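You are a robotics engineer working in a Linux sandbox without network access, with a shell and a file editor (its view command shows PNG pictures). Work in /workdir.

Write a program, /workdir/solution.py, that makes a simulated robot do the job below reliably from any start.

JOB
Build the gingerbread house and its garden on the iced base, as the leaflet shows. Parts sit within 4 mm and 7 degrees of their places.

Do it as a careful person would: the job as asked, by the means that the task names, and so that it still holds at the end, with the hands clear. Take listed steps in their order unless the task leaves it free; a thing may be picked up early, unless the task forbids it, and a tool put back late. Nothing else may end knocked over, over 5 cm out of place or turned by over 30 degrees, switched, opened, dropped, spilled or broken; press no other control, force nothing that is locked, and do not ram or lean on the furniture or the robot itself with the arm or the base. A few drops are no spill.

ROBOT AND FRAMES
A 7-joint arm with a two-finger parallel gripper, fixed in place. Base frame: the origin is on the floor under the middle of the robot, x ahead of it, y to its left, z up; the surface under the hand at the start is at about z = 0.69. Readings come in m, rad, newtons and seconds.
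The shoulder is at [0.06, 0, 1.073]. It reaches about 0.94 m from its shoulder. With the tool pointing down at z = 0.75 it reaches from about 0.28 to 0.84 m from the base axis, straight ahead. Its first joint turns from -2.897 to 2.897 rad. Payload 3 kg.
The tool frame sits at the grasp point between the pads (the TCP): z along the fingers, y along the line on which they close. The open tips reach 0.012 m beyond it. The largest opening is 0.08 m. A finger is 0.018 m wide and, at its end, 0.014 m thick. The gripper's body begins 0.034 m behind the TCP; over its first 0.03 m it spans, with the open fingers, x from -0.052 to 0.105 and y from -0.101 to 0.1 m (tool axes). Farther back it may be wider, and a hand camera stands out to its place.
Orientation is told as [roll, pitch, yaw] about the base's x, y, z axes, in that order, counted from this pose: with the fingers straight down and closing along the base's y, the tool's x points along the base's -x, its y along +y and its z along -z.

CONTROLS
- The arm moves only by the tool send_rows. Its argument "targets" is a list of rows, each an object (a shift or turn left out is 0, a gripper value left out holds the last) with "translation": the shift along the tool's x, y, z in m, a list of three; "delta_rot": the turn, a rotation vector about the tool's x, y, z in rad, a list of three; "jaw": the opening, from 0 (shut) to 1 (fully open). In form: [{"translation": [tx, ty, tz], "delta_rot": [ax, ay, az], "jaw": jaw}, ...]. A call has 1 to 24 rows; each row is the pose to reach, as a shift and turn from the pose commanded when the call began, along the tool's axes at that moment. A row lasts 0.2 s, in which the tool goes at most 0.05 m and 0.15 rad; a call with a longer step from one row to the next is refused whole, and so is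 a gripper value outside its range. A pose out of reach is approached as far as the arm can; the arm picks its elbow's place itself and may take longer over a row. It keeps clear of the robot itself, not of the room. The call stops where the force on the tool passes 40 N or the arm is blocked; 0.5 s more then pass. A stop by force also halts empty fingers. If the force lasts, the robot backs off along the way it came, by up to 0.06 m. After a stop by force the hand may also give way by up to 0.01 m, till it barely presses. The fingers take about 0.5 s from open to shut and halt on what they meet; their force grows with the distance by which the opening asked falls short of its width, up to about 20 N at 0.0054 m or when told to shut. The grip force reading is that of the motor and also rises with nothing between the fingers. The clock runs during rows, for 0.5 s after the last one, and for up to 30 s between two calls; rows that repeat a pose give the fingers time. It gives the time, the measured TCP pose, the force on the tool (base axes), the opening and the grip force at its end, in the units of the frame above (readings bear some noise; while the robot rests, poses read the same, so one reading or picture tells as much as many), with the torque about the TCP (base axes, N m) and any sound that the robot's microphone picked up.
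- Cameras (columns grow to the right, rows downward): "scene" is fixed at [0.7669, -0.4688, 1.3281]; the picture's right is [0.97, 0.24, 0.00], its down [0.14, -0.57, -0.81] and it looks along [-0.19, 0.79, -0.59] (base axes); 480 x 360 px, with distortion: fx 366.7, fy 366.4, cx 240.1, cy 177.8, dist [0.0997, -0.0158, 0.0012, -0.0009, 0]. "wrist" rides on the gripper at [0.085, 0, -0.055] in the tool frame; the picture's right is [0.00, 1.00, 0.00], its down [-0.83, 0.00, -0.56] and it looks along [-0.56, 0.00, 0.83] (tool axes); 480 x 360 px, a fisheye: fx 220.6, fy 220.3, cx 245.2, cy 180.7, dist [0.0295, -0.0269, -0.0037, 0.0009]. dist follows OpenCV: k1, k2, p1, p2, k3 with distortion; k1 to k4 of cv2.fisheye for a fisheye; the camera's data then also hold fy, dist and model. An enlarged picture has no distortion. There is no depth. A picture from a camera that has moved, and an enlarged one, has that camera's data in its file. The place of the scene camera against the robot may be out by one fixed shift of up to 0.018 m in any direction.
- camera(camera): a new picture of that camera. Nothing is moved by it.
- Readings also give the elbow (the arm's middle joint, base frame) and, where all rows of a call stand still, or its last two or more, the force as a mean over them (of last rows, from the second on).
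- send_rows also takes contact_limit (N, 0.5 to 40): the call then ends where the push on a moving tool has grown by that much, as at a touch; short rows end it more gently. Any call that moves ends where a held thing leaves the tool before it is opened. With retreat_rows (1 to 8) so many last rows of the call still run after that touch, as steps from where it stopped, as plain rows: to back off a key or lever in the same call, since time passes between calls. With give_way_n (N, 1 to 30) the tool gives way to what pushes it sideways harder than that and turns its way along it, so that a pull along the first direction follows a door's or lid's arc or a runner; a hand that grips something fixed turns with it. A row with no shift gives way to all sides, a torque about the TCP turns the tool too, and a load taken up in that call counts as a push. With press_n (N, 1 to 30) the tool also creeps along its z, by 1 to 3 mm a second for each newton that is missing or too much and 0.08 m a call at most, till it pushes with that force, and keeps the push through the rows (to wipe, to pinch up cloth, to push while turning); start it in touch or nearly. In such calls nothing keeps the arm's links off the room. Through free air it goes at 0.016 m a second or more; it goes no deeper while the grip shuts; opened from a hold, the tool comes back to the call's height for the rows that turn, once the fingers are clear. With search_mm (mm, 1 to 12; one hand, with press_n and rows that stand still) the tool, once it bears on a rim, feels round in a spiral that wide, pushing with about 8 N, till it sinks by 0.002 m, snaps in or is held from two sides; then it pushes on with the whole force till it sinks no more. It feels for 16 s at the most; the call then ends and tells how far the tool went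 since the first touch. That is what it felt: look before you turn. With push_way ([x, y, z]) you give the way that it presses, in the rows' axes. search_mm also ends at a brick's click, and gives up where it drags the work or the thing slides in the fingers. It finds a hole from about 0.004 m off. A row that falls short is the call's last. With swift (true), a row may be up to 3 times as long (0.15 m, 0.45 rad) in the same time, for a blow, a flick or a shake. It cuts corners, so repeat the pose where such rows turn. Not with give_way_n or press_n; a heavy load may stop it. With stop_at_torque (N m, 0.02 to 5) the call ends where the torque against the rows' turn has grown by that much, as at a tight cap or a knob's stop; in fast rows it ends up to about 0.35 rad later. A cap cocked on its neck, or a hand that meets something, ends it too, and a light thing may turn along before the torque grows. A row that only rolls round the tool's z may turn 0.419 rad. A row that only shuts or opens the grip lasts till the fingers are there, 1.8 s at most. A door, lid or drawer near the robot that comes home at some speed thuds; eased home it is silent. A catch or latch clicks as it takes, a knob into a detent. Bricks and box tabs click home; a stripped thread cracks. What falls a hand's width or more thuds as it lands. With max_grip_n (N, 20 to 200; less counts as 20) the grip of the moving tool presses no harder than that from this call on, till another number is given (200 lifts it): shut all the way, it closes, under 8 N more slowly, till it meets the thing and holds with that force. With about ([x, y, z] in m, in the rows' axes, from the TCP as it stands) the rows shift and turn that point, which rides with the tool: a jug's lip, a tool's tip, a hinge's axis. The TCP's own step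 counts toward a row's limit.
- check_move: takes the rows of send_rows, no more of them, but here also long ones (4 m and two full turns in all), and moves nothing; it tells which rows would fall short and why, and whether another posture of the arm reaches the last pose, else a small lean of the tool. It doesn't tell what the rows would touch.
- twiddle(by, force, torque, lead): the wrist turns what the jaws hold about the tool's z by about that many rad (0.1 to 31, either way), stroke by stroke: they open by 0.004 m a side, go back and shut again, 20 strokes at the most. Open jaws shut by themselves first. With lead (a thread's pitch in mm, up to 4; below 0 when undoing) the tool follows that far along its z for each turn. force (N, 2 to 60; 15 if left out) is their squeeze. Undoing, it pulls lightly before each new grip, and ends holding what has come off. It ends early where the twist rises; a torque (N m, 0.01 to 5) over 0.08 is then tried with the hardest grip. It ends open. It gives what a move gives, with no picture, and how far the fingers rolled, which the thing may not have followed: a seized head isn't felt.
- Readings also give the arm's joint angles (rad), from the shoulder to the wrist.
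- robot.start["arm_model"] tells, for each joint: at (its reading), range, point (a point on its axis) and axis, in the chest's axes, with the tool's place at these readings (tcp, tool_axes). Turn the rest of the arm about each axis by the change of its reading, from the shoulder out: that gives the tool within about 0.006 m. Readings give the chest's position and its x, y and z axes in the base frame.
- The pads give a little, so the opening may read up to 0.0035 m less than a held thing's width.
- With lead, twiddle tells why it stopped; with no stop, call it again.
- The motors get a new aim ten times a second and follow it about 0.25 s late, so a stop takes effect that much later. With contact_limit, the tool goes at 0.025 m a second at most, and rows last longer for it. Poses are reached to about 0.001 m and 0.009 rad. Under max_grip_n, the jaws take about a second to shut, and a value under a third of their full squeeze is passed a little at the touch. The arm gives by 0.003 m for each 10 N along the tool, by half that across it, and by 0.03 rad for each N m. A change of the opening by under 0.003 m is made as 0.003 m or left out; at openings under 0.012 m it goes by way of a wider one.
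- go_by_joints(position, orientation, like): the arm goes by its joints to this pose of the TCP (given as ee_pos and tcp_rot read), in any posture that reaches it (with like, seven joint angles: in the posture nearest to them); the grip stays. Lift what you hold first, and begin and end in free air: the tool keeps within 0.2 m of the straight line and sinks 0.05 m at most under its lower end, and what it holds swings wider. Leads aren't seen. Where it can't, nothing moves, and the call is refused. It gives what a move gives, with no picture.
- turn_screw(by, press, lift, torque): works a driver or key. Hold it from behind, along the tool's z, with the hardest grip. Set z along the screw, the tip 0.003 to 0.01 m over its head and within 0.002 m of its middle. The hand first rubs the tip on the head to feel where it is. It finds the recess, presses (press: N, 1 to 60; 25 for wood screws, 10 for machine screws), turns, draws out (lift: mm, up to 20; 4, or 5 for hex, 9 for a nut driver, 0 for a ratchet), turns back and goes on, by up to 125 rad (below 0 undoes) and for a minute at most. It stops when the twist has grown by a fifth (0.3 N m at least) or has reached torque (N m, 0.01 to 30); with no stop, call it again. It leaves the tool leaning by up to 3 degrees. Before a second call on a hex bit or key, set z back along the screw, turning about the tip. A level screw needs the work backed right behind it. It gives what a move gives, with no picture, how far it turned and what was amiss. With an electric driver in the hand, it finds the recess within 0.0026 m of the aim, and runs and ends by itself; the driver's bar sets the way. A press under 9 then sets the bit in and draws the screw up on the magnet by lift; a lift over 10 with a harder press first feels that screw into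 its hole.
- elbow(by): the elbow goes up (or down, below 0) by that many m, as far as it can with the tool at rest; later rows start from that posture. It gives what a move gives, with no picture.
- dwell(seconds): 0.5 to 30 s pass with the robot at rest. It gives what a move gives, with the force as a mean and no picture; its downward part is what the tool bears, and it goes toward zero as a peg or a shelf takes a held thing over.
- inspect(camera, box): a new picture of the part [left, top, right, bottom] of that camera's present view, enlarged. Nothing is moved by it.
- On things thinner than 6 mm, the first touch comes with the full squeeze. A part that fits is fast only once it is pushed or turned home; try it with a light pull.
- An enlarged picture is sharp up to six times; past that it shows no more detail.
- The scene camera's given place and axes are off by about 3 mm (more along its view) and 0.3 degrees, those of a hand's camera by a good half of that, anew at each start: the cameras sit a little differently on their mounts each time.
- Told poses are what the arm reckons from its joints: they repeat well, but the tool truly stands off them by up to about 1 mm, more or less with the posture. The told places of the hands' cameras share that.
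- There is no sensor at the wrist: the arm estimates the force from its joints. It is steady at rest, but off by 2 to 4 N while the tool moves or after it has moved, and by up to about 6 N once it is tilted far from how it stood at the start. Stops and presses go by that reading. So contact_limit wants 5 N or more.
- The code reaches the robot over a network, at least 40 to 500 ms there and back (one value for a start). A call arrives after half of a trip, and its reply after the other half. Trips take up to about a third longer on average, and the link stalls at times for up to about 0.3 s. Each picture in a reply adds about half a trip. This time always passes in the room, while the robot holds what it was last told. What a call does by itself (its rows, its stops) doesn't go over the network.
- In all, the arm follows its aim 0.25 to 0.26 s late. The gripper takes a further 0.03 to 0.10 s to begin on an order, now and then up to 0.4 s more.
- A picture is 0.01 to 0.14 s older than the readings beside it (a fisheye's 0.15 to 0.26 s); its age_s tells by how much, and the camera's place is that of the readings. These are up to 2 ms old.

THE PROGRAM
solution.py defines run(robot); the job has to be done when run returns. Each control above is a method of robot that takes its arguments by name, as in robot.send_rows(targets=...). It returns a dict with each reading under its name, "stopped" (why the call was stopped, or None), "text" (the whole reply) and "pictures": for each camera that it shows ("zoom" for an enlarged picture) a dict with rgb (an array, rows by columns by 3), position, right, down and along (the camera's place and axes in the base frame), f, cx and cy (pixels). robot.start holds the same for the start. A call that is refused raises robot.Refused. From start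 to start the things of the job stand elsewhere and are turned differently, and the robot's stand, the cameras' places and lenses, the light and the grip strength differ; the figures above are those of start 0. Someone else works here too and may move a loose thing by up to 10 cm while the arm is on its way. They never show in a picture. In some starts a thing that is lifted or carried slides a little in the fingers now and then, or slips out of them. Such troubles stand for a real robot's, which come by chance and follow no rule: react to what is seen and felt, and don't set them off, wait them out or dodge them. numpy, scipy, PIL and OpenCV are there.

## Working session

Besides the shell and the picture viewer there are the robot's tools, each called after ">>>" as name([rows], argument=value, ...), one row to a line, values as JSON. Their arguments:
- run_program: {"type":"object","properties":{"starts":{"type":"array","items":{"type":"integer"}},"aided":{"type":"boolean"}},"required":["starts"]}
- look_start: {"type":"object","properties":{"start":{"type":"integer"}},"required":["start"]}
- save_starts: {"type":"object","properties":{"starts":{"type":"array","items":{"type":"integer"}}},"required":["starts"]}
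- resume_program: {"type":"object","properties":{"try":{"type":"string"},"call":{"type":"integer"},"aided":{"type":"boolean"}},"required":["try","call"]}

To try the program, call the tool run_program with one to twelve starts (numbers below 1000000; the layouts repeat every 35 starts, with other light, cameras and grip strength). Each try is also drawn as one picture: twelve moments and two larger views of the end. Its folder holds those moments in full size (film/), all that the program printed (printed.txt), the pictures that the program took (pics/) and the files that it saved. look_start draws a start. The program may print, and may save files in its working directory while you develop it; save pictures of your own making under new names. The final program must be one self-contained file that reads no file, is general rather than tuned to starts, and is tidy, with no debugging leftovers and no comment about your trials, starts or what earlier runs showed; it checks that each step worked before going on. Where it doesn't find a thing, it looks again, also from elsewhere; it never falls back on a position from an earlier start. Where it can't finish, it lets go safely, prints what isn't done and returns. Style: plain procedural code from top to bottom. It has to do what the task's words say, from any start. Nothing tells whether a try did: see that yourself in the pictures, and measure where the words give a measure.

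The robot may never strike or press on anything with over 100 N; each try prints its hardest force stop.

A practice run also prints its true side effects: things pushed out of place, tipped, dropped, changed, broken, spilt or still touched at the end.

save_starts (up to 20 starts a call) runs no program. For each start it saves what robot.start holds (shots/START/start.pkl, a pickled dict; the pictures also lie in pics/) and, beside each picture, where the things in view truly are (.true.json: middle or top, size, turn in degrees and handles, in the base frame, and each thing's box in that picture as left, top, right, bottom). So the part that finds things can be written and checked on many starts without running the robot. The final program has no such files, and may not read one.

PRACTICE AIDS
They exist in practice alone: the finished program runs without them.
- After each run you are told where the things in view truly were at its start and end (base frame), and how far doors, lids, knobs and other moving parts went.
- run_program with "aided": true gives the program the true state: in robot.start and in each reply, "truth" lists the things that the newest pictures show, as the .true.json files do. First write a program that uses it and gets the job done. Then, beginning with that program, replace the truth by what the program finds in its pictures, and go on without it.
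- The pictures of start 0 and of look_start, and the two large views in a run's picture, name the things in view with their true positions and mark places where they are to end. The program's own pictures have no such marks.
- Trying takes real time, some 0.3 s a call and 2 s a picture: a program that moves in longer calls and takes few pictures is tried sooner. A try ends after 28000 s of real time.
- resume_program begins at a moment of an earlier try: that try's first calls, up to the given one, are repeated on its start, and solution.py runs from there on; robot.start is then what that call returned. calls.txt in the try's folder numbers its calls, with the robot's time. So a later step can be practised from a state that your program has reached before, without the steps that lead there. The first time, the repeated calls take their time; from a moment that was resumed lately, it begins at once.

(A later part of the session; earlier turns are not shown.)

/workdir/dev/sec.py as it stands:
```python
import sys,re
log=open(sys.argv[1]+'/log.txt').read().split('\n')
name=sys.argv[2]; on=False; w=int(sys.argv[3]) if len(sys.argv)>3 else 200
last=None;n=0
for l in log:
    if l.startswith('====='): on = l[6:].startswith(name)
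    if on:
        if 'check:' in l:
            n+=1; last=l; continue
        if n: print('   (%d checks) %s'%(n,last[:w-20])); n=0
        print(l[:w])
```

>>> run_program(starts=[35,36,37,38,39,40,41,42,45,47,52,53], aided=true)

```text
start 35: the program ran to its end; ended at 1179 s after 757 calls; force stops 0; side effects: none; picture: runs/017_start35/film.png
truly, at the start (base frame, m): heart gable middle [0.402, 0.579, 0.762], turned -45.0 degrees; window gable middle [0.434, 0.441, 0.762], turned -45.0 degrees; house wall middle [0.307, 0.484, 0.736], turned -45.0 degrees; fence piece middle [0.257, 0.434, 0.724], turned -45.0 degrees; tree foot middle [0.788, 0.208, 0.736], turned -45.0 degrees; house wall middle [0.374, 0.381, 0.736], turned -45.0 degrees; fence piece middle [0.328, 0.335, 0.724], turned -45.0 degrees; tree foot middle [0.851, 0.144, 0.736], turned -45.0 degrees; chocolate door middle [0.505, 0.498, 0.731], turned -45.0 degrees; tree top middle [0.742, 0.162, 0.739], turned -45.0 degrees; candy post middle [0.911, 0.084, 0.737], turned -45.0 degrees; roof panel middle [0.664, 0.077, 0.714], turned -45.0 degrees; tree top middle [0.805, 0.098, 0.739], turned -45.0 degrees; candy post middle [0.865, 0.038, 0.737], turned -45.0 degrees; roof panel middle [0.745, -0.004, 0.714], turned -45.0 degrees; red gumdrop middle [0.515, 0.063, 0.716], turned -45.0 degrees
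truly, at the end (base frame, m): heart gable middle [0.604, 0.307, 0.767], turned -45.0 degrees; window gable middle [0.54, 0.243, 0.767], turned -45.0 degrees; house wall middle [0.541, 0.306, 0.741], turned -135.0 degrees; fence piece middle [0.425, 0.255, 0.729], turned -45.0 degrees; tree foot middle [0.653, 0.215, 0.741], turned -45.0 degrees; fence piece middle [0.552, 0.128, 0.729], turned -45.0 degrees; tree foot middle [0.512, 0.356, 0.741], turned -45.0 degrees; chocolate door middle [0.532, 0.236, 0.736], turned -45.0 degrees; tree top middle [0.511, 0.356, 0.757], turned -135.0 degrees; candy post middle [0.514, 0.166, 0.742], turned 24.0 degrees; roof panel middle [0.544, 0.301, 0.805], turned -45.0 degrees; tree top middle [0.652, 0.215, 0.757], turned 45.0 degrees; candy post middle [0.463, 0.217, 0.742], turned 30.0 degrees; roof panel middle [0.599, 0.248, 0.805], turned -45.0 degrees; red gumdrop middle [0.459, 0.296, 0.721], turned 16.0 degrees; yellow gumdrop middle [0.508, 0.211, 0.721], turned 76.0 degrees
The house and its garden are built.

start 36: the program ran to its end; ended at 322 s after 249 calls; force stops 0; side effects: none; picture: runs/017_start36/film.png
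truly, at the start (base frame, m): heart gable middle [0.594, 0.025, 0.762], turned -90.0 degrees; window gable middle [0.519, -0.095, 0.762], turned -90.0 degrees; house wall middle [0.459, 0.025, 0.736], turned -90.0 degrees; fence piece middle [0.389, 0.025, 0.724], turned -90.0 degrees; tree foot middle [0.604, -0.51, 0.736], turned -90.0 degrees; house wall middle [0.434, -0.095, 0.736], turned -90.0 degrees; fence piece middle [0.369, -0.095, 0.724], turned -90.0 degrees; tree foot middle [0.604, -0.6, 0.736], turned -90.0 degrees; chocolate door middle [0.609, -0.105, 0.731], turned -90.0 degrees; tree top middle [0.539, -0.51, 0.739], turned -90.0 degrees; candy post middle [0.604, -0.685, 0.737], turned -90.0 degrees; roof panel middle [0.424, -0.515, 0.714], turned -90.0 degrees; tree top middle [0.539, -0.6, 0.739], turned -90.0 degrees; candy post middle [0.539, -0.685, 0.737], turned -90.0 degrees; roof panel middle [0.424, -0.63, 0.714], turned -90.0 degrees; red gumdrop middle [0.309, -0.42, 0.716], turned -90.0 degrees
truly, at the end (base frame, m): heart gable middle [0.544, -0.31, 0.767], turned -90.0 degrees; window gable middle [0.454, -0.31, 0.767], turned -90.0 degrees; house wall middle [0.499, -0.354, 0.741], turned -180.0 degrees; fence piece middle [0.389, 0.025, 0.724], turned -90.0 degrees; tree foot middle [0.604, -0.51, 0.736], turned -90.0 degrees; house wall middle [0.499, -0.266, 0.741], turned 180.0 degrees; fence piece middle [0.369, -0.095, 0.724], turned -90.0 degrees; tree foot middle [0.604, -0.6, 0.736], turned -90.0 degrees; chocolate door middle [0.609, -0.105, 0.731], turned -90.0 degrees; tree top middle [0.539, -0.51, 0.739], turned -90.0 degrees; candy post middle [0.604, -0.685, 0.737], turned -90.0 degrees; roof panel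 middle [0.424, -0.515, 0.714], turned -90.0 degrees; tree top middle [0.539, -0.6, 0.739], turned -90.0 degrees; candy post middle [0.539, -0.685, 0.737], turned -90.0 degrees; roof panel middle [0.424, -0.63, 0.714], turned -90.0 degrees; red gumdrop middle [0.309, -0.42, 0.716], turned -90.0 degrees
Not done: door, left tree foot, right tree foot, left tree top, right tree top, left roof panel, right roof panel, ridge stick, red gumdrop, yellow gumdrop, purple gumdrop, left post, right post, left fence, right fence

start 37: the program ran to its end; ended at 1246 s after 972 calls; force stops 0; side effects: none; picture: runs/017_start37/film.png
truly, at the start (base frame, m): heart gable middle [0.367, 0.544, 0.762], turned -45.0 degrees; window gable middle [0.399, 0.406, 0.762], turned -45.0 degrees; house wall middle [0.272, 0.448, 0.736], turned -45.0 degrees; fence piece middle [0.222, 0.399, 0.724], turned -45.0 degrees; tree foot middle [0.752, 0.173, 0.736], turned -45.0 degrees; house wall middle [0.339, 0.346, 0.736], turned -45.0 degrees; fence piece middle [0.293, 0.3, 0.724], turned -45.0 degrees; tree foot middle [0.816, 0.109, 0.736], turned -45.0 degrees; chocolate door middle [0.47, 0.462, 0.731], turned -45.0 degrees; tree top middle [0.706, 0.127, 0.739], turned -45.0 degrees; candy post middle [0.876, 0.049, 0.737], turned -45.0 degrees; roof panel middle [0.629, 0.042, 0.714], turned -45.0 degrees; tree top middle [0.77, 0.063, 0.739], turned -45.0 degrees; candy post middle [0.83, 0.003, 0.737], turned -45.0 degrees; roof panel middle [0.71, -0.04, 0.714], turned -45.0 degrees; red gumdrop middle [0.48, 0.028, 0.716], turned -45.0 degrees
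truly, at the end (base frame, m): heart gable middle [0.569, 0.272, 0.767], turned -45.0 degrees; window gable middle [0.505, 0.208, 0.767], turned -45.0 degrees; house wall middle [0.568, 0.209, 0.741], turned -135.0 degrees; fence piece middle [0.517, 0.092, 0.729], turned -45.0 degrees; tree foot middle [0.618, 0.18, 0.741], turned -45.0 degrees; fence piece middle [0.391, 0.22, 0.729], turned -45.0 degrees; tree foot middle [0.477, 0.321, 0.741], turned -45.0 degrees; chocolate door middle [0.498, 0.201, 0.736], turned -45.0 degrees; tree top middle [0.619, 0.181, 0.757], turned 45.0 degrees; candy post middle [0.48, 0.131, 0.742], turned 32.0 degrees; roof panel middle [0.511, 0.268, 0.805], turned -45.0 degrees; tree top middle [0.477, 0.322, 0.757], turned -135.0 degrees; candy post middle [0.428, 0.182, 0.742], turned -59.0 degrees; roof panel middle [0.564, 0.213, 0.805], turned -45.0 degrees; red gumdrop middle [0.424, 0.261, 0.721], turned 30.0 degrees; yellow gumdrop middle [0.474, 0.177, 0.721], turned 6.0 degrees
The house and its garden are built.

start 38: the program ran to its end; ended at 1243 s after 936 calls; force stops 0; side effects: none; picture: runs/017_start38/film.png
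truly, at the start (base frame, m): heart gable middle [0.367, 0.615, 0.762], turned -45.0 degrees; window gable middle [0.399, 0.477, 0.762], turned -45.0 degrees; house wall middle [0.271, 0.519, 0.736], turned -45.0 degrees; fence piece middle [0.222, 0.47, 0.724], turned -45.0 degrees; tree foot middle [0.752, 0.243, 0.736], turned -45.0 degrees; house wall middle [0.339, 0.417, 0.736], turned -45.0 degrees; fence piece middle [0.293, 0.371, 0.724], turned -45.0 degrees; tree foot middle [0.816, 0.18, 0.736], turned -45.0 degrees; chocolate door middle [0.469, 0.533, 0.731], turned -45.0 degrees; tree top middle [0.706, 0.197, 0.739], turned -45.0 degrees; candy post middle [0.876, 0.12, 0.737], turned -45.0 degrees; roof panel middle [0.629, 0.113, 0.714], turned -45.0 degrees; tree top middle [0.77, 0.134, 0.739], turned -45.0 degrees; candy post middle [0.83, 0.074, 0.737], turned -45.0 degrees; roof panel middle [0.71, 0.031, 0.714], turned -45.0 degrees; red gumdrop middle [0.48, 0.098, 0.716], turned -45.0 degrees
truly, at the end (base frame, m): heart gable middle [0.567, 0.342, 0.767], turned -45.0 degrees; window gable middle [0.504, 0.277, 0.767], turned -45.0 degrees; house wall middle [0.567, 0.278, 0.741], turned -135.0 degrees; fence piece middle [0.517, 0.162, 0.729], turned -45.0 degrees; tree foot middle [0.617, 0.249, 0.741], turned -45.0 degrees; fence piece middle [0.388, 0.288, 0.729], turned -45.0 degrees; tree foot middle [0.475, 0.39, 0.741], turned -45.0 degrees; chocolate door middle [0.497, 0.27, 0.736], turned -45.0 degrees; tree top middle [0.617, 0.249, 0.757], turned 45.0 degrees; candy post middle [0.479, 0.2, 0.742], turned 45.0 degrees; roof panel middle [0.508, 0.336, 0.805], turned -45.0 degrees; tree top middle [0.476, 0.39, 0.757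], turned -135.0 degrees; candy post middle [0.427, 0.25, 0.742], turned -46.0 degrees; roof panel middle [0.563, 0.282, 0.805], turned -45.0 degrees; red gumdrop middle [0.422, 0.329, 0.721], turned 8.0 degrees; yellow gumdrop middle [0.472, 0.246, 0.721], turned 120.0 degrees
The house and its garden are built.

start 39: the program ran to its end; ended at 1311 s after 770 calls; force stops 0; side effects: none; picture: runs/017_start39/film.png
truly, at the start (base frame, m): heart gable middle [0.594, 0.075, 0.762], turned -90.0 degrees; window gable middle [0.519, -0.045, 0.762], turned -90.0 degrees; house wall middle [0.459, 0.075, 0.736], turned -90.0 degrees; fence piece middle [0.389, 0.075, 0.724], turned -90.0 degrees; tree foot middle [0.604, -0.46, 0.736], turned -90.0 degrees; house wall middle [0.434, -0.045, 0.736], turned -90.0 degrees; fence piece middle [0.369, -0.045, 0.724], turned -90.0 degrees; tree foot middle [0.604, -0.55, 0.736], turned -90.0 degrees; chocolate door middle [0.609, -0.055, 0.731], turned -90.0 degrees; tree top middle [0.539, -0.46, 0.739], turned -90.0 degrees; candy post middle [0.604, -0.635, 0.737], turned -90.0 degrees; roof panel middle [0.424, -0.465, 0.714], turned -90.0 degrees; tree top middle [0.539, -0.55, 0.739], turned -90.0 degrees; candy post middle [0.539, -0.635, 0.737], turned -90.0 degrees; roof panel middle [0.424, -0.58, 0.714], turned -90.0 degrees; red gumdrop middle [0.309, -0.37, 0.716], turned -90.0 degrees
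truly, at the end (base frame, m): heart gable middle [0.543, -0.26, 0.767], turned -90.0 degrees; window gable middle [0.453, -0.26, 0.767], turned -90.0 degrees; fence piece middle [0.381, -0.17, 0.729], turned -90.0 degrees; tree foot middle [0.514, -0.36, 0.741], turned -90.0 degrees; house wall middle [0.499, -0.304, 0.741], turned 0.0 degrees; fence piece middle [0.381, -0.35, 0.729], turned -90.0 degrees; tree foot middle [0.514, -0.16, 0.741], turned -90.0 degrees; chocolate door middle [0.443, -0.26, 0.736], turned -90.0 degrees; tree top middle [0.514, -0.36, 0.757], turned 0.0 degrees; candy post middle [0.381, -0.296, 0.742], turned -20.0 degrees; roof panel middle [0.499, -0.298, 0.805], turned -90.0 degrees; tree top middle [0.513, -0.16, 0.757], turned 180.0 degrees; candy post middle [0.38, -0.225, 0.742], turned -27.0 degrees; roof panel middle [0.499, -0.222, 0.805], turned -90.0 degrees; red gumdrop middle [0.434, -0.165, 0.721], turned -131.0 degrees; yellow gumdrop middle [0.409, -0.26, 0.721], turned -15.0 degrees
The house and its garden are built.

start 40: the program ran to its end; ended at 999 s after 809 calls; force stops 0; side effects: none; picture: runs/017_start40/film.png
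truly, at the start (base frame, m): heart gable middle [0.402, 0.579, 0.762], turned -45.0 degrees; window gable middle [0.434, 0.441, 0.762], turned -45.0 degrees; house wall middle [0.307, 0.484, 0.736], turned -45.0 degrees; fence piece middle [0.257, 0.434, 0.724], turned -45.0 degrees; tree foot middle [0.788, 0.208, 0.736], turned -45.0 degrees; house wall middle [0.374, 0.381, 0.736], turned -45.0 degrees; fence piece middle [0.328, 0.335, 0.724], turned -45.0 degrees; tree foot middle [0.851, 0.144, 0.736], turned -45.0 degrees; chocolate door middle [0.505, 0.498, 0.731], turned -45.0 degrees; tree top middle [0.742, 0.162, 0.739], turned -45.0 degrees; candy post middle [0.911, 0.084, 0.737], turned -45.0 degrees; roof panel middle [0.664, 0.077, 0.714], turned -45.0 degrees; tree top middle [0.805, 0.098, 0.739], turned -45.0 degrees; candy post middle [0.865, 0.038, 0.737], turned -45.0 degrees; roof panel middle [0.745, -0.004, 0.714], turned -45.0 degrees; red gumdrop middle [0.515, 0.063, 0.716], turned -45.0 degrees
truly, at the end (base frame, m): heart gable middle [0.604, 0.307, 0.767], turned -45.0 degrees; window gable middle [0.54, 0.243, 0.767], turned -45.0 degrees; house wall middle [0.603, 0.244, 0.741], turned -135.0 degrees; fence piece middle [0.425, 0.255, 0.729], turned -45.0 degrees; tree foot middle [0.653, 0.215, 0.741], turned -45.0 degrees; fence piece middle [0.552, 0.128, 0.729], turned -45.0 degrees; tree foot middle [0.512, 0.357, 0.741], turned -45.0 degrees; chocolate door middle [0.533, 0.236, 0.736], turned -45.0 degrees; tree top middle [0.654, 0.215, 0.757], turned 45.0 degrees; candy post middle [0.514, 0.166, 0.742], turned 34.0 degrees; roof panel middle [0.545, 0.303, 0.805], turned -45.0 degrees; tree top middle [0.512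, 0.356, 0.757], turned 45.0 degrees; candy post middle [0.463, 0.217, 0.742], turned 24.0 degrees; roof panel middle [0.599, 0.249, 0.805], turned -45.0 degrees; red gumdrop middle [0.459, 0.296, 0.721], turned 16.0 degrees; yellow gumdrop middle [0.508, 0.211, 0.721], turned -31.0 degrees
The house and its garden are built.

start 41: the program ran to its end; ended at 1177 s after 825 calls; force stops 0; side effects: none; picture: runs/017_start41/film.png
truly, at the start (base frame, m): heart gable middle [0.367, 0.544, 0.762], turned -45.0 degrees; window gable middle [0.399, 0.406, 0.762], turned -45.0 degrees; house wall middle [0.272, 0.448, 0.736], turned -45.0 degrees; fence piece middle [0.222, 0.399, 0.724], turned -45.0 degrees; tree foot middle [0.752, 0.173, 0.736], turned -45.0 degrees; house wall middle [0.339, 0.346, 0.736], turned -45.0 degrees; fence piece middle [0.293, 0.3, 0.724], turned -45.0 degrees; tree foot middle [0.816, 0.109, 0.736], turned -45.0 degrees; chocolate door middle [0.47, 0.462, 0.731], turned -45.0 degrees; tree top middle [0.706, 0.127, 0.739], turned -45.0 degrees; candy post middle [0.876, 0.049, 0.737], turned -45.0 degrees; roof panel middle [0.629, 0.042, 0.714], turned -45.0 degrees; tree top middle [0.77, 0.063, 0.739], turned -45.0 degrees; candy post middle [0.83, 0.003, 0.737], turned -45.0 degrees; roof panel middle [0.71, -0.04, 0.714], turned -45.0 degrees; red gumdrop middle [0.48, 0.028, 0.716], turned -45.0 degrees
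truly, at the end (base frame, m): heart gable middle [0.569, 0.272, 0.767], turned -45.0 degrees; window gable middle [0.505, 0.208, 0.767], turned -45.0 degrees; house wall middle [0.506, 0.271, 0.741], turned -135.0 degrees; fence piece middle [0.517, 0.092, 0.729], turned -45.0 degrees; tree foot middle [0.618, 0.18, 0.741], turned -45.0 degrees; fence piece middle [0.39, 0.22, 0.729], turned -45.0 degrees; tree foot middle [0.477, 0.321, 0.741], turned -45.0 degrees; chocolate door middle [0.497, 0.201, 0.736], turned -45.0 degrees; tree top middle [0.618, 0.179, 0.757], turned 45.0 degrees; candy post middle [0.479, 0.131, 0.742], turned 30.0 degrees; roof panel middle [0.564, 0.213, 0.805], turned -45.0 degrees; tree top middle [0.476, 0.321, 0.757], turned -134.0 degrees; candy post middle [0.428, 0.182, 0.742], turned -52.0 degrees; roof panel middle [0.51, 0.267, 0.805], turned -45.0 degrees; red gumdrop middle [0.424, 0.261, 0.721], turned 29.0 degrees; yellow gumdrop middle [0.473, 0.176, 0.721], turned -118.0 degrees
The house and its garden are built.

start 42: the program ran to its end; ended at 733 s after 475 calls; force stops 0; side effects: none; picture: runs/017_start42/film.png
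truly, at the start (base frame, m): heart gable middle [0.594, 0.075, 0.762], turned -90.0 degrees; window gable middle [0.519, -0.045, 0.762], turned -90.0 degrees; house wall middle [0.459, 0.075, 0.736], turned -90.0 degrees; fence piece middle [0.389, 0.075, 0.724], turned -90.0 degrees; tree foot middle [0.604, -0.46, 0.736], turned -90.0 degrees; house wall middle [0.434, -0.045, 0.736], turned -90.0 degrees; fence piece middle [0.369, -0.045, 0.724], turned -90.0 degrees; tree foot middle [0.604, -0.55, 0.736], turned -90.0 degrees; chocolate door middle [0.609, -0.055, 0.731], turned -90.0 degrees; tree top middle [0.539, -0.46, 0.739], turned -90.0 degrees; candy post middle [0.604, -0.635, 0.737], turned -90.0 degrees; roof panel middle [0.424, -0.465, 0.714], turned -90.0 degrees; tree top middle [0.539, -0.55, 0.739], turned -90.0 degrees; candy post middle [0.539, -0.635, 0.737], turned -90.0 degrees; roof panel middle [0.424, -0.58, 0.714], turned -90.0 degrees; red gumdrop middle [0.309, -0.37, 0.716], turned -90.0 degrees
truly, at the end (base frame, m): heart gable middle [0.544, -0.26, 0.767], turned -90.0 degrees; window gable middle [0.449, -0.261, 0.767], turned -90.0 degrees; house wall middle [0.499, -0.217, 0.741], turned -180.0 degrees; fence piece middle [0.389, 0.075, 0.724], turned -90.0 degrees; tree foot middle [0.604, -0.46, 0.736], turned -90.0 degrees; house wall middle [0.499, -0.304, 0.741], turned 0.0 degrees; fence piece middle [0.369, -0.045, 0.724], turned -90.0 degrees; tree foot middle [0.604, -0.55, 0.736], turned -90.0 degrees; chocolate door middle [0.609, -0.055, 0.731], turned -90.0 degrees; tree top middle [0.539, -0.46, 0.739], turned -90.0 degrees; candy post middle [0.604, -0.635, 0.737], turned -90.0 degrees; roof panel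 middle [0.424, -0.465, 0.714], turned -90.0 degrees; tree top middle [0.539, -0.55, 0.739], turned -90.0 degrees; candy post middle [0.539, -0.635, 0.737], turned -90.0 degrees; roof panel middle [0.424, -0.58, 0.714], turned -90.0 degrees; red gumdrop middle [0.309, -0.37, 0.716], turned -90.0 degrees
Not done: door, left tree foot, right tree foot, left tree top, right tree top, left roof panel, right roof panel, ridge stick, red gumdrop, yellow gumdrop, purple gumdrop, left post, right post, left fence, right fence

start 45: the program ran to its end; ended at 1024 s after 816 calls; force stops 0; side effects: none; picture: runs/017_start45/film.png
truly, at the start (base frame, m): heart gable middle [0.402, 0.579, 0.762], turned -45.0 degrees; window gable middle [0.434, 0.441, 0.762], turned -45.0 degrees; house wall middle [0.307, 0.484, 0.736], turned -45.0 degrees; fence piece middle [0.257, 0.434, 0.724], turned -45.0 degrees; tree foot middle [0.788, 0.208, 0.736], turned -45.0 degrees; house wall middle [0.374, 0.381, 0.736], turned -45.0 degrees; fence piece middle [0.328, 0.335, 0.724], turned -45.0 degrees; tree foot middle [0.851, 0.144, 0.736], turned -45.0 degrees; chocolate door middle [0.505, 0.498, 0.731], turned -45.0 degrees; tree top middle [0.742, 0.162, 0.739], turned -45.0 degrees; candy post middle [0.911, 0.084, 0.737], turned -45.0 degrees; roof panel middle [0.664, 0.077, 0.714], turned -45.0 degrees; tree top middle [0.805, 0.098, 0.739], turned -45.0 degrees; candy post middle [0.865, 0.038, 0.737], turned -45.0 degrees; roof panel middle [0.745, -0.004, 0.714], turned -45.0 degrees; red gumdrop middle [0.515, 0.063, 0.716], turned -45.0 degrees
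truly, at the end (base frame, m): heart gable middle [0.604, 0.307, 0.767], turned -45.0 degrees; window gable middle [0.54, 0.243, 0.767], turned -45.0 degrees; fence piece middle [0.552, 0.128, 0.729], turned -45.0 degrees; tree foot middle [0.653, 0.215, 0.741], turned -45.0 degrees; house wall middle [0.603, 0.244, 0.741], turned -135.0 degrees; fence piece middle [0.424, 0.255, 0.729], turned -45.0 degrees; tree foot middle [0.512, 0.356, 0.741], turned -45.0 degrees; chocolate door middle [0.533, 0.236, 0.736], turned -45.0 degrees; tree top middle [0.511, 0.356, 0.757], turned -135.0 degrees; candy post middle [0.514, 0.167, 0.742], turned 34.0 degrees; roof panel middle [0.545, 0.302, 0.805], turned -45.0 degrees; tree top middle [0.653, 0.215, 0.757], turned 45.0 degrees; candy post middle [0.463, 0.217, 0.742], turned -63.0 degrees; roof panel middle [0.599, 0.248, 0.805], turned -45.0 degrees; red gumdrop middle [0.458, 0.296, 0.721], turned -74.0 degrees; yellow gumdrop middle [0.508, 0.212, 0.721], turned -15.0 degrees
The house and its garden are built.

start 47: the program ran to its end; ended at 1040 s after 748 calls; force stops 0; side effects: none; picture: runs/017_start47/film.png
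truly, at the start (base frame, m): heart gable middle [0.332, 0.721, 0.762], turned -45.0 degrees; window gable middle [0.363, 0.583, 0.762], turned -45.0 degrees; house wall middle [0.236, 0.625, 0.736], turned -45.0 degrees; fence piece middle [0.187, 0.576, 0.724], turned -45.0 degrees; tree foot middle [0.717, 0.349, 0.736], turned -45.0 degrees; house wall middle [0.303, 0.523, 0.736], turned -45.0 degrees; fence piece middle [0.257, 0.477, 0.724], turned -45.0 degrees; tree foot middle [0.781, 0.286, 0.736], turned -45.0 degrees; chocolate door middle [0.434, 0.639, 0.731], turned -45.0 degrees; tree top middle [0.671, 0.303, 0.739], turned -45.0 degrees; candy post middle [0.841, 0.226, 0.737], turned -45.0 degrees; roof panel middle [0.593, 0.218, 0.714], turned -45.0 degrees; tree top middle [0.735, 0.24, 0.739], turned -45.0 degrees; candy post middle [0.795, 0.18, 0.737], turned -45.0 degrees; roof panel middle [0.675, 0.137, 0.714], turned -45.0 degrees; red gumdrop middle [0.445, 0.204, 0.716], turned -45.0 degrees
truly, at the end (base frame, m): heart gable middle [0.533, 0.448, 0.767], turned -45.0 degrees; window gable middle [0.469, 0.385, 0.767], turned -45.0 degrees; house wall middle [0.47, 0.448, 0.741], turned -135.0 degrees; fence piece middle [0.481, 0.269, 0.729], turned -45.0 degrees; tree foot middle [0.582, 0.356, 0.741], turned -45.0 degrees; fence piece middle [0.354, 0.397, 0.729], turned -45.0 degrees; tree foot middle [0.441, 0.498, 0.741], turned -45.0 degrees; chocolate door middle [0.462, 0.377, 0.736], turned -45.0 degrees; tree top middle [0.582, 0.356, 0.757], turned 45.0 degrees; candy post middle [0.392, 0.359, 0.742], turned -74.0 degrees; roof panel middle [0.528, 0.389, 0.805], turned -45.0 degrees; tree top middle [0.441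, 0.497, 0.757], turned -135.0 degrees; candy post middle [0.443, 0.308, 0.742], turned -17.0 degrees; roof panel middle [0.474, 0.443, 0.805], turned -45.0 degrees; red gumdrop middle [0.388, 0.438, 0.721], turned 4.0 degrees; yellow gumdrop middle [0.438, 0.354, 0.721], turned 83.0 degrees
The house and its garden are built.

start 52: the program ran to its end; ended at 1063 s after 778 calls; force stops 0; side effects: none; picture: runs/017_start52/film.png
truly, at the start (base frame, m): heart gable middle [0.402, 0.508, 0.762], turned -45.0 degrees; window gable middle [0.434, 0.371, 0.762], turned -45.0 degrees; house wall middle [0.307, 0.413, 0.736], turned -45.0 degrees; fence piece middle [0.257, 0.363, 0.724], turned -45.0 degrees; tree foot middle [0.788, 0.137, 0.736], turned -45.0 degrees; house wall middle [0.374, 0.31, 0.736], turned -45.0 degrees; fence piece middle [0.328, 0.264, 0.724], turned -45.0 degrees; tree foot middle [0.851, 0.074, 0.736], turned -45.0 degrees; chocolate door middle [0.505, 0.427, 0.731], turned -45.0 degrees; tree top middle [0.742, 0.091, 0.739], turned -45.0 degrees; candy post middle [0.911, 0.013, 0.737], turned -45.0 degrees; roof panel middle [0.664, 0.006, 0.714], turned -45.0 degrees; tree top middle [0.805, 0.028, 0.739], turned -45.0 degrees; candy post middle [0.865, -0.033, 0.737], turned -45.0 degrees; roof panel middle [0.745, -0.075, 0.714], turned -45.0 degrees; red gumdrop middle [0.515, -0.008, 0.716], turned -45.0 degrees
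truly, at the end (base frame, m): heart gable middle [0.604, 0.236, 0.767], turned -45.0 degrees; window gable middle [0.54, 0.172, 0.767], turned -45.0 degrees; house wall middle [0.54, 0.236, 0.741], turned -135.0 degrees; fence piece middle [0.425, 0.185, 0.729], turned -45.0 degrees; tree foot middle [0.653, 0.144, 0.741], turned -45.0 degrees; fence piece middle [0.552, 0.058, 0.729], turned -45.0 degrees; tree foot middle [0.512, 0.286, 0.741], turned -45.0 degrees; chocolate door middle [0.533, 0.165, 0.736], turned -45.0 degrees; tree top middle [0.653, 0.144, 0.757], turned 45.0 degrees; candy post middle [0.514, 0.096, 0.742], turned 41.0 degrees; roof panel middle [0.544, 0.231, 0.805], turned -45.0 degrees; tree top middle [0.512, 0.286, 0.757], turned -135.0 degrees; candy post middle [0.463, 0.146, 0.742], turned 31.0 degrees; roof panel middle [0.599, 0.177, 0.805], turned -45.0 degrees; red gumdrop middle [0.459, 0.226, 0.721], turned 16.0 degrees; yellow gumdrop middle [0.508, 0.141, 0.721], turned 31.0 degrees
The house and its garden are built.

start 53: the program ran to its end; ended at 746 s after 548 calls; force stops 0; side effects: none; picture: runs/017_start53/film.png
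truly, at the start (base frame, m): heart gable middle [0.332, 0.579, 0.762], turned -45.0 degrees; window gable middle [0.363, 0.441, 0.762], turned -45.0 degrees; house wall middle [0.236, 0.484, 0.736], turned -45.0 degrees; fence piece middle [0.187, 0.434, 0.724], turned -45.0 degrees; tree foot middle [0.717, 0.208, 0.736], turned -45.0 degrees; house wall middle [0.303, 0.381, 0.736], turned -45.0 degrees; fence piece middle [0.257, 0.335, 0.724], turned -45.0 degrees; tree foot middle [0.781, 0.144, 0.736], turned -45.0 degrees; chocolate door middle [0.434, 0.498, 0.731], turned -45.0 degrees; tree top middle [0.671, 0.162, 0.739], turned -45.0 degrees; candy post middle [0.841, 0.084, 0.737], turned -45.0 degrees; roof panel middle [0.593, 0.077, 0.714], turned -45.0 degrees; tree top middle [0.735, 0.098, 0.739], turned -45.0 degrees; candy post middle [0.795, 0.038, 0.737], turned -45.0 degrees; roof panel middle [0.675, -0.004, 0.714], turned -45.0 degrees; red gumdrop middle [0.445, 0.063, 0.716], turned -45.0 degrees
truly, at the end (base frame, m): heart gable middle [0.533, 0.307, 0.767], turned -45.0 degrees; window gable middle [0.47, 0.243, 0.767], turned -45.0 degrees; house wall middle [0.533, 0.244, 0.741], turned -135.0 degrees; fence piece middle [0.187, 0.434, 0.724], turned -45.0 degrees; tree foot middle [0.582, 0.215, 0.741], turned -45.0 degrees; house wall middle [0.47, 0.307, 0.741], turned -135.0 degrees; fence piece middle [0.257, 0.335, 0.724], turned -45.0 degrees; tree foot middle [0.441, 0.356, 0.741], turned -45.0 degrees; chocolate door middle [0.462, 0.236, 0.736], turned -45.0 degrees; tree top middle [0.643, 0.16, 0.716], turned -47.0 degrees; candy post middle [0.841, 0.084, 0.737], turned -45.0 degrees; roof panel middle [0.588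, 0.093, 0.714], turned -38.0 degrees; tree top middle [0.441, 0.356, 0.757], turned -135.0 degrees; candy post middle [0.795, 0.038, 0.737], turned -45.0 degrees; roof panel middle [0.675, -0.004, 0.714], turned -45.0 degrees; red gumdrop middle [0.445, 0.063, 0.716], turned -45.0 degrees
Not done: right tree top, left roof panel, right roof panel, ridge stick, red gumdrop, yellow gumdrop, purple gumdrop, left post, right post, left fence, right fence
```

```bash
cd /workdir; python3 dev/sec.py runs/017_start36 'door' 200 | head -70; head -30 runs/017_start36/log.txt | cut -c1-160
```

```text
===== door 0 281.1
   (3 checks)   #212 check: row 3, 4 (row 3: joint 7 at its end (1 is at the shoulder); short by 0.012 m and 0
plan 4 41.5 [10.   7.2] 28 [ 0. 11. 38.] [ 598. -106.  739.  177.   46.    0.] [ 432. -310.  744.  180.   46.    0.] final
   (20 checks)   #233 check: row 4, 5, 6 (row 4: joint 2, 7 at its end (1 is at the shoulder); short by 0.017 m
look 1 [0.83] [ 0.15  0.66 -0.   -0.    0.   42.  ]
   (5 checks)   #241 check: row 4, 5 (row 4: joint 7 at its end (1 is at the shoulder); short by 0.003 m and 1
no plan 5
stops []
===== door 1 295.0
real 594.5728380680084 sim 321.5

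gable [0.9, 0.54, 0.09, 0.09]
wall [0.55, 0.54, 0.2, 0.17]
door [0.58, 0.06, 0.05, 0.04]
fence [0.83, 0.78, 0.28, 0.25]
tree foot [0.82, 0.79, 0.43, 0.33]
tree top [0.72, 0.66, 0.09, 0.08]
roof panel [0.7, 0.69, 0.2, 0.19]
ridge stick [0.78, 0.4, 0.39, 0.21]
post [0.84, 0.83]
red gumdrop [0.86]
yellow gumdrop [0.85]
purple gumdrop [0.89]
===== heart gable 0 65.8
plan 1 0.0 [7.5 7.5] 8 [ 0.  0. 92.] [595.  24. 793.  90.   0.   0.] [ 544. -311.  798.   90.    0.    0.] final
look 1 [1.0] [-0.56 -0.66 -0.    0.   -0.    3.  ]
plan 1 0.0 [7.5 7.5] 8 [ 0.  0. 92.] [594.  24. 793.  90.   0.   0.] [ 544. -311.  798.   90.    0.    0.] final
there 0.99 154
grip [ 0.65  0.22 -0.03  1.   -2.    2.  ] 7.3 [0.271, 0.478, -0.202, 2.255, 0.23, 0.428, -1.688]
carried 7.3 [-0.199, 0.482, -0.365, 2.115, 0.3, 0.595, -2.344]
base [-0.36 -0.58  0.    0.   -0.   -0.  ] 525 531
lower (0, 0) [ 0.1  0.2 -0.4] False [0.8, 1.2, 0.1] 7.3
base [-0.01 -0.9   0.   -0.   -0.   -0.  ] 539 543
stands 2 1.0 462 1.9
===== window gable 0 133.0
plan 1 0.5 [7.5 7.5] 8 [ 0.  0. 92.] [520. -98. 793.  89.   0.   0.] [ 454. -310.  798.   90.    0.    0.] final
look 1 [1.0] [ 2.34  1.35 -0.   -0.    0.   19.  ]
plan 1 0.0 [7.5 7.5] 8 [ 0.  0. 92.] [519. -95. 793.  90.   0.   0.] [ 454. -310.  798.   90.    0.    0.] final
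there 0.99 155
grip [ 1.06  0.12  0.55  5.   -0.    1.  ] 7.0 [0.061, 0.365, -0.223, 2.478, 0.26, 0.316, -1.965]
carried 7.0 [-0.229, 0.328, -0.41, 2.381, 0.284, 0.475, -2.442]
```

```bash
cd /workdir; grep -v 'check:' runs/017_start42/log.txt | sed -n '/===== door/,$p' | cut -c1-190 | head -120
```

```text
===== door 0 681.0
plan 4 44.9 [10.   7.1] 28 [ 0. 11. 38.] [598. -54. 739. 178.  46.   0.] [ 432. -259.  744.  180.   46.    0.] final
look 1 [0.82] [-0.02  0.77 -0.   -0.    0.   40.  ]
no plan 5
stops []
===== door 1 703.0
real 1234.4550631046295 sim 732.6
```

```bash
cd /workdir; grep -v 'check:' runs/017_start53/log.txt | sed -n '/===== right tree top/,$p' | cut -c1-190 | head -90; grep -c LOST runs/017_*/log.txt; grep -h 'NOT IN\|PICK FAILED' runs/017_*/log.txt | wc -l
```

```text
===== right tree top 0 492.9
plan 1 0.7 [10.  8.] 6 [ 0.  0. 57.] [672. 161. 759. -45.  -0.  -0.] [583. 215. 777.  45.   0.  -0.] final
look 1 [0.99] [-2.17  0.06  0.   -0.    0.   -5.  ]
plan 1 0.6 [10.  8.] 6 [ 0.  0. 57.] [671. 163. 759. -45.  -0.  -0.] [583. 215. 777.  45.   0.  -0.] final
there 0.95 104
grip [ 0.59  0.49  0.85  2.    2.   -3.  ] 5.5 [0.393, 0.747, -0.131, 1.85, 0.169, 0.559, 0.941]
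  #385 send_rows: stopped in row 8: the held thing left the tool; the commande {'heard': 'thud'}
LOST 514.1 [169.  34. 149.]
===== right tree top 1 517.7
tree top [0.64, 0.6, 0.58, 0.25, 0.22, 0.21, 0.18, 0.16]
found [[ 0.06  1.   -0.  ]] [190.  35.  -5.]
===== right tree top 2 538.1
unwind [ 0.53  0.38  0.14  2.06 -0.88  0.93 -0.94] [ 563.  288. 1060.] [0.51, 0.129, 0.185, 1.988, -0.703, 1.162, -1.19]
unwound [ 424.  208. 1073.] [0.518, -0.389, 0.002, 2.475, 0.002, 1.054, -0.784]
look 4 [0.96, 0.07] [ -0.4    0.93   0.44  42.     2.   -53.  ]
plan 1 6.6 [7.5 8.9] 31 [ 0. 13. 43.] [638. 128. 728.  60. -29.  -0.] [592. 205. 763. -45.  61.  -0.] final
there 0.96 138
  #432 send_rows: stopped in row 3: the held thing left the tool; the commande {'mean force': [-2.86, -0.43, 2.88]}
grip [ 0.81  0.21  0.29 -5.    5.   -5.  ] 0.0 [-0.522, 0.909, 0.604, 2.152, -0.241, -0.016, -0.976]
PICK FAILED [ 0.81  0.21  0.29 -5.    5.   -5.  ] 0.0
===== right tree top 3 583.4
unwind [-0.2   0.67  0.42  2.13  1.07  0.17 -2.  ] [ 628.  113. 1064.] [-0.119, -0.016, 0.243, 2.204, 0.618, 0.731, -1.346]
unwound [ 472.   82. 1074.] [0.195, -0.391, -0.002, 2.475, 0.003, 1.056, -0.789]
look 4 [0.87, 0.1] [ -0.96   1.9  -12.88  51.   -46.    26.  ]
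plan 1 6.8 [7.5 8.9] 31 [ 0. 13. 43.] [642. 140. 729.  57. -29.  -0.] [592. 205. 763. -45.  61.  -0.] final
there 0.9 154
  #459 send_rows: stopped in row 3: the held thing left the tool; the commande {'mean force': [-3.35, 0.03, 3.7]}
grip [-0.16 -0.06  0.13 -4.    5.    0.  ] 0.0 [-0.476, 0.913, 0.567, 2.126, -0.393, -0.037, -0.757]
PICK FAILED [-0.16 -0.06  0.13 -4.    5.    0.  ] 0.0
===== right tree top 4 622.6
unwind [-0.15  0.68  0.4   2.1   1.12  0.14 -1.96] [ 635.  126. 1062.] [-0.033, 0.002, 0.188, 2.196, 0.595, 0.686, -1.258]
unwound [ 470.   90. 1073.] [0.213, -0.389, 0.002, 2.471, 0.002, 1.058, -0.789]
look 4 [0.96, 0.11] [  -1.17    1.89   -3.69   57.   -140.     13.  ]
plan 1 7.3 [7.  8.9] 31 [ 0. 13. 43.] [638. 148. 729.  49. -29.  -0.] [592. 205. 763. -45.  61.  -0.] final
there 0.89 159
grip [ 0.06  0.75 -0.53  2.    1.    0.  ] 0.0 [-0.353, 0.871, 0.468, 2.161, -0.358, -0.152, -0.588]
PICK FAILED [ 0.06  0.75 -0.53  2.    1.    0.  ] 0.0
===== right tree top 5 664.9
unwind [-0.44  0.79  0.52  2.24 -0.37 -0.13 -0.58] [ 627.  136. 1059.] [-1.443, 0.384, 1.667, 2.288, -0.134, 0.494, -0.597]
unwound [ 468.   98. 1073.] [0.232, -0.389, 0.003, 2.473, 0.0, 1.054, -0.784]
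unwind [ 0.23 -0.39  0.    2.47  0.    1.05 -0.78] [ 468.   98. 1060.] [0.232, -0.375, 0.003, 2.496, 0.0, 1.018, -0.784]
unwound [ 468.   98. 1073.] [0.232, -0.389, 0.003, 2.473, 0.0, 1.054, -0.784]
look 4 [0.96, 0.06] [-0.53  1.98 -1.75 59.   25.    6.  ]
plan 1 8.2 [6.1 8.9] 31 [ 0. 13. 43.] [640. 149. 729.  51. -29.  -0.] [592. 205. 763. -45.  61.  -0.] final
there 0.89 166
  #519 send_rows: stopped in row 3: the held thing left the tool; the commande {'mean force': [-1.26, -0.34, 4.48]}
grip [ 1.07  0.1   0.02 -4.    3.   -3.  ] 0.0 [-0.375, 0.878, 0.496, 2.154, -0.318, -0.127, -0.661]
PICK FAILED [ 1.07  0.1   0.02 -4.    3.   -3.  ] 0.0
===== right tree top 6 707.5
unwind [-0.46  0.79  0.55  2.24 -0.33 -0.1  -0.66] [ 629.  135. 1062.] [-1.438, 0.368, 1.662, 2.271, -0.08, 0.515, -0.665]
unwound [ 468.   97. 1073.] [0.229, -0.389, 0.005, 2.473, 0.003, 1.056, -0.787]
unwind [ 0.23 -0.39  0.    2.47  0.    1.06 -0.79] [ 469.   97. 1060.] [0.227, -0.374, 0.005, 2.496, 0.003, 1.018, -0.785]
unwound [ 469.   97. 1073.] [0.227, -0.387, 0.005, 2.473, 0.003, 1.054, -0.787]
look 4 [0.96, 0.1] [  -0.13    0.34   -3.74    3.   -137.      0.  ]
no plan 0
no plan 0
stops []
===== right tree top 7 734.7
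real 1020.4460186958313 sim 746.1
runs/017_start35/log.txt:0
runs/017_start36/log.txt:0
runs/017_start37/log.txt:0
runs/017_start38/log.txt:0
runs/017_start39/log.txt:0
runs/017_start40/log.txt:0
runs/017_start41/log.txt:0
runs/017_start42/log.txt:0
runs/017_start45/log.txt:0
runs/017_start47/log.txt:0
runs/017_start52/log.txt:0
runs/017_start53/log.txt:1
8
```

```bash
cd /workdir; grep -v 'check:' runs/017_start42/log.txt | sed -n '13,/===== door/p' | cut -c1-170 | head -120
```

```text
===== heart gable 0 83.9
plan 1 0.0 [7.5 7.5] 8 [ 0.  0. 92.] [594.  75. 793.  90.   0.   0.] [ 544. -259.  798.   90.    0.    0.] final
look 1 [1.0] [-0.07 -0.17 -0.   -0.    0.   -2.  ]
plan 1 0.0 [7.5 7.5] 8 [ 0.  0. 92.] [594.  75. 793.  90.   0.   0.] [ 544. -259.  798.   90.    0.    0.] final
there 0.99 165
grip [ 0.15  0.31  0.42  0.   -2.   -1.  ] 7.7 [0.66, 0.543, -0.473, 2.22, 0.531, 0.487, -1.803]
carried 7.7 [0.164, 0.496, -0.632, 2.197, 0.527, 0.599, -2.428]
base [ 0.38  0.07 -0.   -0.    0.   -1.  ] 507 516
lower (0, 0) [ 0.4 -0.1 -0.1] False [-1.8, -1.0, 4.0] 7.7
base [ 0.04  0.56 -0.   -0.    0.   -0.  ] 549 557
stands 2 1.0 468 0.9
===== window gable 0 152.9
plan 1 0.5 [7.5 7.5] 8 [ 0.  0. 92.] [519. -45. 793.  90.   0.   0.] [ 454. -259.  798.   90.    0.    0.] final
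look 1 [1.0] [-0.63 -0.73 -0.    0.   -0.    1.  ]
plan 1 0.0 [7.5 7.5] 8 [ 0.  0. 92.] [519. -44. 793.  90.   0.   0.] [ 454. -259.  798.   90.    0.    0.] final
there 0.96 161
grip [ 0.64  0.29 -0.14  2.    4.   -4.  ] 7.1000000000000005 [-0.054, 0.339, -0.035, 2.51, 0.028, 0.291, -1.691]
carried 7.1000000000000005 [-0.382, 0.241, -0.185, 2.492, 0.106, 0.41, -2.236]
base [-0.12 -0.03 -0.    0.    0.   -1.  ] 396 397
  #117 send_rows: stopped in row 15: the force on the tool changed by as much  {}
lower (0, 0) [-0.4  0.3 -0.3] True [-0.7, -0.5, 1.1] 7.1000000000000005
base [ 0.1   0.01  0.    0.    0.   -0.  ] 327 327
stands 2 0.98 531 0.8
===== left wall 0 212.6
plan 1 2.1 [10.4  6.2] 8 [ 0.  0. 54.] [459.  75. 755.  90.   0.   0.] [ 499. -215.  760.    0.    0.   -0.] final
look 1 [0.99] [-0.19 -0.84 -0.   -0.    0.   -2.  ]
plan 1 1.7 [10.4  6.2] 8 [ 0.  0. 54.] [458.  75. 755.  90.   0.   0.] [ 499. -215.  760.    0.    0.   -0.] final
there 0.98 202
grip [-0.18  0.26 -0.35  2.    2.    7.  ] 7.7 [-0.002, 0.389, 0.108, 2.642, -0.375, 0.12, -1.094]
carried 7.4 [-0.508, 0.202, 0.051, 2.435, -0.024, 0.51, -0.956]
base [ 0.17 -0.26 -0.   -0.    0.   -0.  ] 368 370
  #154 send_rows: stopped in row 15: the force on the tool changed by as much  {}
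lower (0, 0) [ 0.1 -0.4 -0.1] True [-0.1, -0.9, 1.6] 7.4
base [ 0.07 -0.05 -0.    0.    0.    0.  ] 386 386
stands 2 0.97 178 1.0
===== right wall 0 277.2
plan 1 2.3 [10.4  6. ] 8 [ 0.  0. 54.] [434. -45. 755. -90.  -0.  -0.] [ 499. -303.  760.    0.    0.   -0.] final
look 1 [0.99] [-0.53 -0.46 -0.   -0.    0.   -1.  ]
plan 1 2.2 [10.4  6. ] 8 [ 0.  0. 54.] [433. -44. 755. -90.  -0.  -0.] [ 499. -303.  760.    0.    0.   -0.] final
there 0.93 176
grip [ 0.18  0.29  0.28 -2.    4.    4.  ] 7.4 [0.089, 0.358, -0.096, 2.721, 0.471, 0.07, 1.101]
carried 7.4 [0.073, 0.377, -0.654, 2.276, 0.396, 0.595, -1.4]
base [ 0.31 -0.15  0.   -0.    0.   -0.  ] 340 343
  #194 send_rows: stopped in row 5: the force on the tool changed by as much a {}
lower (0, 0) [ 0.6 -0.3 13.5] True [-2.3, -0.1, 3.0] 7.4
  #197 send_rows: stopped in row 14: the force on the tool changed by as much  {}
lower (0, -6) [-0.  -5.9 13.9] True [-2.0, -1.4, 3.3] 7.4
  #200 send_rows: stopped in row 7: the force on the tool changed by as much a {}
lower (0, 0) [ 0.3  0.1 13.8] True [-2.8, 0.2, 1.7] 7.4
  #207 send_rows: stopped in row 7: the force on the tool changed by as much a {}
lower (0, 1.3) [-0.   1.6 13.5] True [-1.9, 0.3, 3.2] 7.4
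  #211 send_rows: stopped in row 5: the force on the tool changed by as much a {}
lower (0, -1.3) [-0.4 -1.1 13.1] True [-1.5, -0.8, 2.7] 7.4
  #216 send_rows: stopped in row 5: the force on the tool changed by as much a {}
lower (2, 0) [ 2.1 -1.1 13.7] True [-3.8, -1.3, 2.1] 7.4
  #220 send_rows: stopped in row 5: the force on the tool changed by as much a {}
lower (-2, 0) [-1.8 -0.2 13.7] True [-1.6, -0.2, 1.7] 7.4
  #224 send_rows: stopped in row 5: the force on the tool changed by as much a {}
lower (0, 2.6) [ 0.3  2.4 13.7] True [-1.2, -1.5, 3.3] 7.4
  #227 send_rows: stopped in row 7: the force on the tool changed by as much a {}
lower (0, -2.6) [-0.2 -2.6 13.5] True [-2.4, -0.2, 3.1] 7.4
  #231 send_rows: stopped in row 5: the force on the tool changed by as much a {}
lower (2, 1.5) [ 1.9  1.4 13.8] True [-0.7, -1.3, 1.4] 7.4
  #238 send_rows: stopped in row 7: the force on the tool changed by as much a {}
lower (-2, -1.5) [-2.4 -1.8 13.9] True [-2.0, -0.6, 2.2] 7.4
  #245 send_rows: stopped in row 5: the force on the tool changed by as much a {}
lower (2, -1.5) [ 1.8 -1.5 14.1] True [-3.3, -1.0, 2.4] 7.4
  #251 send_rows: stopped in row 5: the force on the tool changed by as much a {}
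lower (-2, 1.5) [-2.   1.7 13.5] True [-2.0, -1.4, 3.5] 7.4
  #256 send_rows: stopped in row 4: the force on the tool changed by as much a {}
lower (4, 0) [ 4.2 -0.2 13.9] True [-4.2, -1.3, 1.4] 7.4
  #263 send_rows: stopped in row 5: the force on the tool changed by as much a {}
lower (-4, 0) [-4.5 -0.1 14. ] True [2.4, -0.6, 1.6] 7.4
NOT IN
base [0.62 0.38 0.   0.   0.   2.  ] 352 355
carried 7.4 [0.017, 0.368, -0.602, 2.271, 0.351, 0.599, -1.372]
  #278 send_rows: stopped in row 3: the force on the tool changed by as much a {}
lower (0, 0) [ 0.1  0.1 13.6] True [-0.9, -0.3, 1.9] 7.4
  #282 send_rows: stopped in row 15: the force on the tool changed by as much  {}
lower (0, -6) [ 0.7 -5.6 14. ] True [-1.2, -1.1, 2.5] 7.4
  #285 send_rows: stopped in row 6: the force on the tool changed by as much a {}
lower (0, 0) [-0.8 -0.2 12.7] True [0.6, -1.3, 1.1] 7.4
  #292 send_rows: stopped in row 6: the force on the tool changed by as much a {}
lower (0, 1.3) [-0.3  0.3 12.5] True [-0.9, -1.1, 1.2] 7.4
  #299 send_rows: stopped in row 6: the force on the tool changed by as much a {}
lower (0, -1.3) [-0.3 -1.6 13.1] True [-1.0, -0.6, 1.5] 7.4
  #304 send_rows: stopped in row 6: the force on the tool changed by as much a {}
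lower (2, 0) [ 2.1 -0.  13.7] True [-2.7, 0.1, 2.1] 7.4
  #311 send_rows: stopped in row 7: the force on the tool changed by as much a {}
lower (-2, 0) [-2.4  0.  13.4] True [-0.6, -0.6, 2.6] 7.4
  #314 send_rows: stopped in row 6: the force on the tool changed by as much a {}
lower (0, 2.6) [ 0.4  2.5 13.9] True [-1.5, -2.4, 1.8] 7.4
  #321 send_rows: stopped in row 6: the force on the tool changed by as much a {}
lower (0, -2.6) [-0.1 -2.  13.3] True [-1.1, -0.2, 2.6] 7.4
  #328 send_rows: stopped in row 5: the force on the tool changed by as much a {}
lower (2, 1.5) [ 2.   1.3 13.8] True [-1.1, 0.3, 1.0] 7.4
  #331 send_rows: stopped in row 4: the force on the tool changed by as much a {}
lower (-2, -1.5) [-2.  -1.6 13.6] True [-1.0, -0.7, 2.1] 7.4
  #335 send_rows: stopped in row 5: the force on the tool changed by as much a {}
lower (2, -1.5) [ 2.  -1.4 13.8] True [-1.2, -0.8, 2.9] 7.4
  #342 send_rows: stopped in row 6: the force on the tool changed by as much a {}
lower (-2, 1.5) [-1.8  1.5 13.6] True [-0.6, -0.7, 2.9] 7.4
  #347 send_rows: stopped in row 4: the force on the tool changed by as much a {}
lower (4, 0) [ 4.3 -0.6 14.2] True [-4.1, -1.2, 1.1] 7.4
  #353 send_rows: stopped in row 5: the force on the tool changed by as much a {}
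lower (-4, 0) [-4.4 -0.7 14. ] True [2.7, -1.0, 0.9] 7.4
NOT IN
carried 7.4 [0.168, 0.225, -0.213, 2.759, 0.325, 0.18, 1.215]
  #366 send_rows: stopped in row 12: the force on the tool changed by as much  {}
lower (0, 0) [-0.5 -0.3  1.1] True [-0.9, -0.7, 1.0] 7.4
stands 2 0.96 279 1.1
===== right wall 1 611.4
plan 1 2.7 [10.4  6. ] 8 [ 0.  0. 54.] [433. -44. 755. -90.  -0.  -0.] [ 499. -303.  760.    0.    0.   -0.] final
look 1 [0.99] [ 0.89 -0.01 -0.   -0.    0.   -3.  ]
plan 1 2.2 [10.4  6. ] 8 [ 0.  0. 54.] [433. -45. 755. -90.  -0.  -0.] [ 499. -303.  760.    0.    0.   -0.] final
there 0.9 170
grip [ 0.47 -0.1  -0.02 -4.   -3.   -3.  ] 7.4 [0.134, 0.365, -0.124, 2.712, 0.562, 0.075, 1.028]
carried 7.4 [0.18, 0.412, -0.761, 2.267, 0.501, 0.62, -1.484]
base [ 0.79  0.09  0.   -0.    0.    1.  ] 328 331
lower (0, 0) [ 0.2 -0.7  0.3] False [-0.4, -0.4, 3.3] 7.4
```

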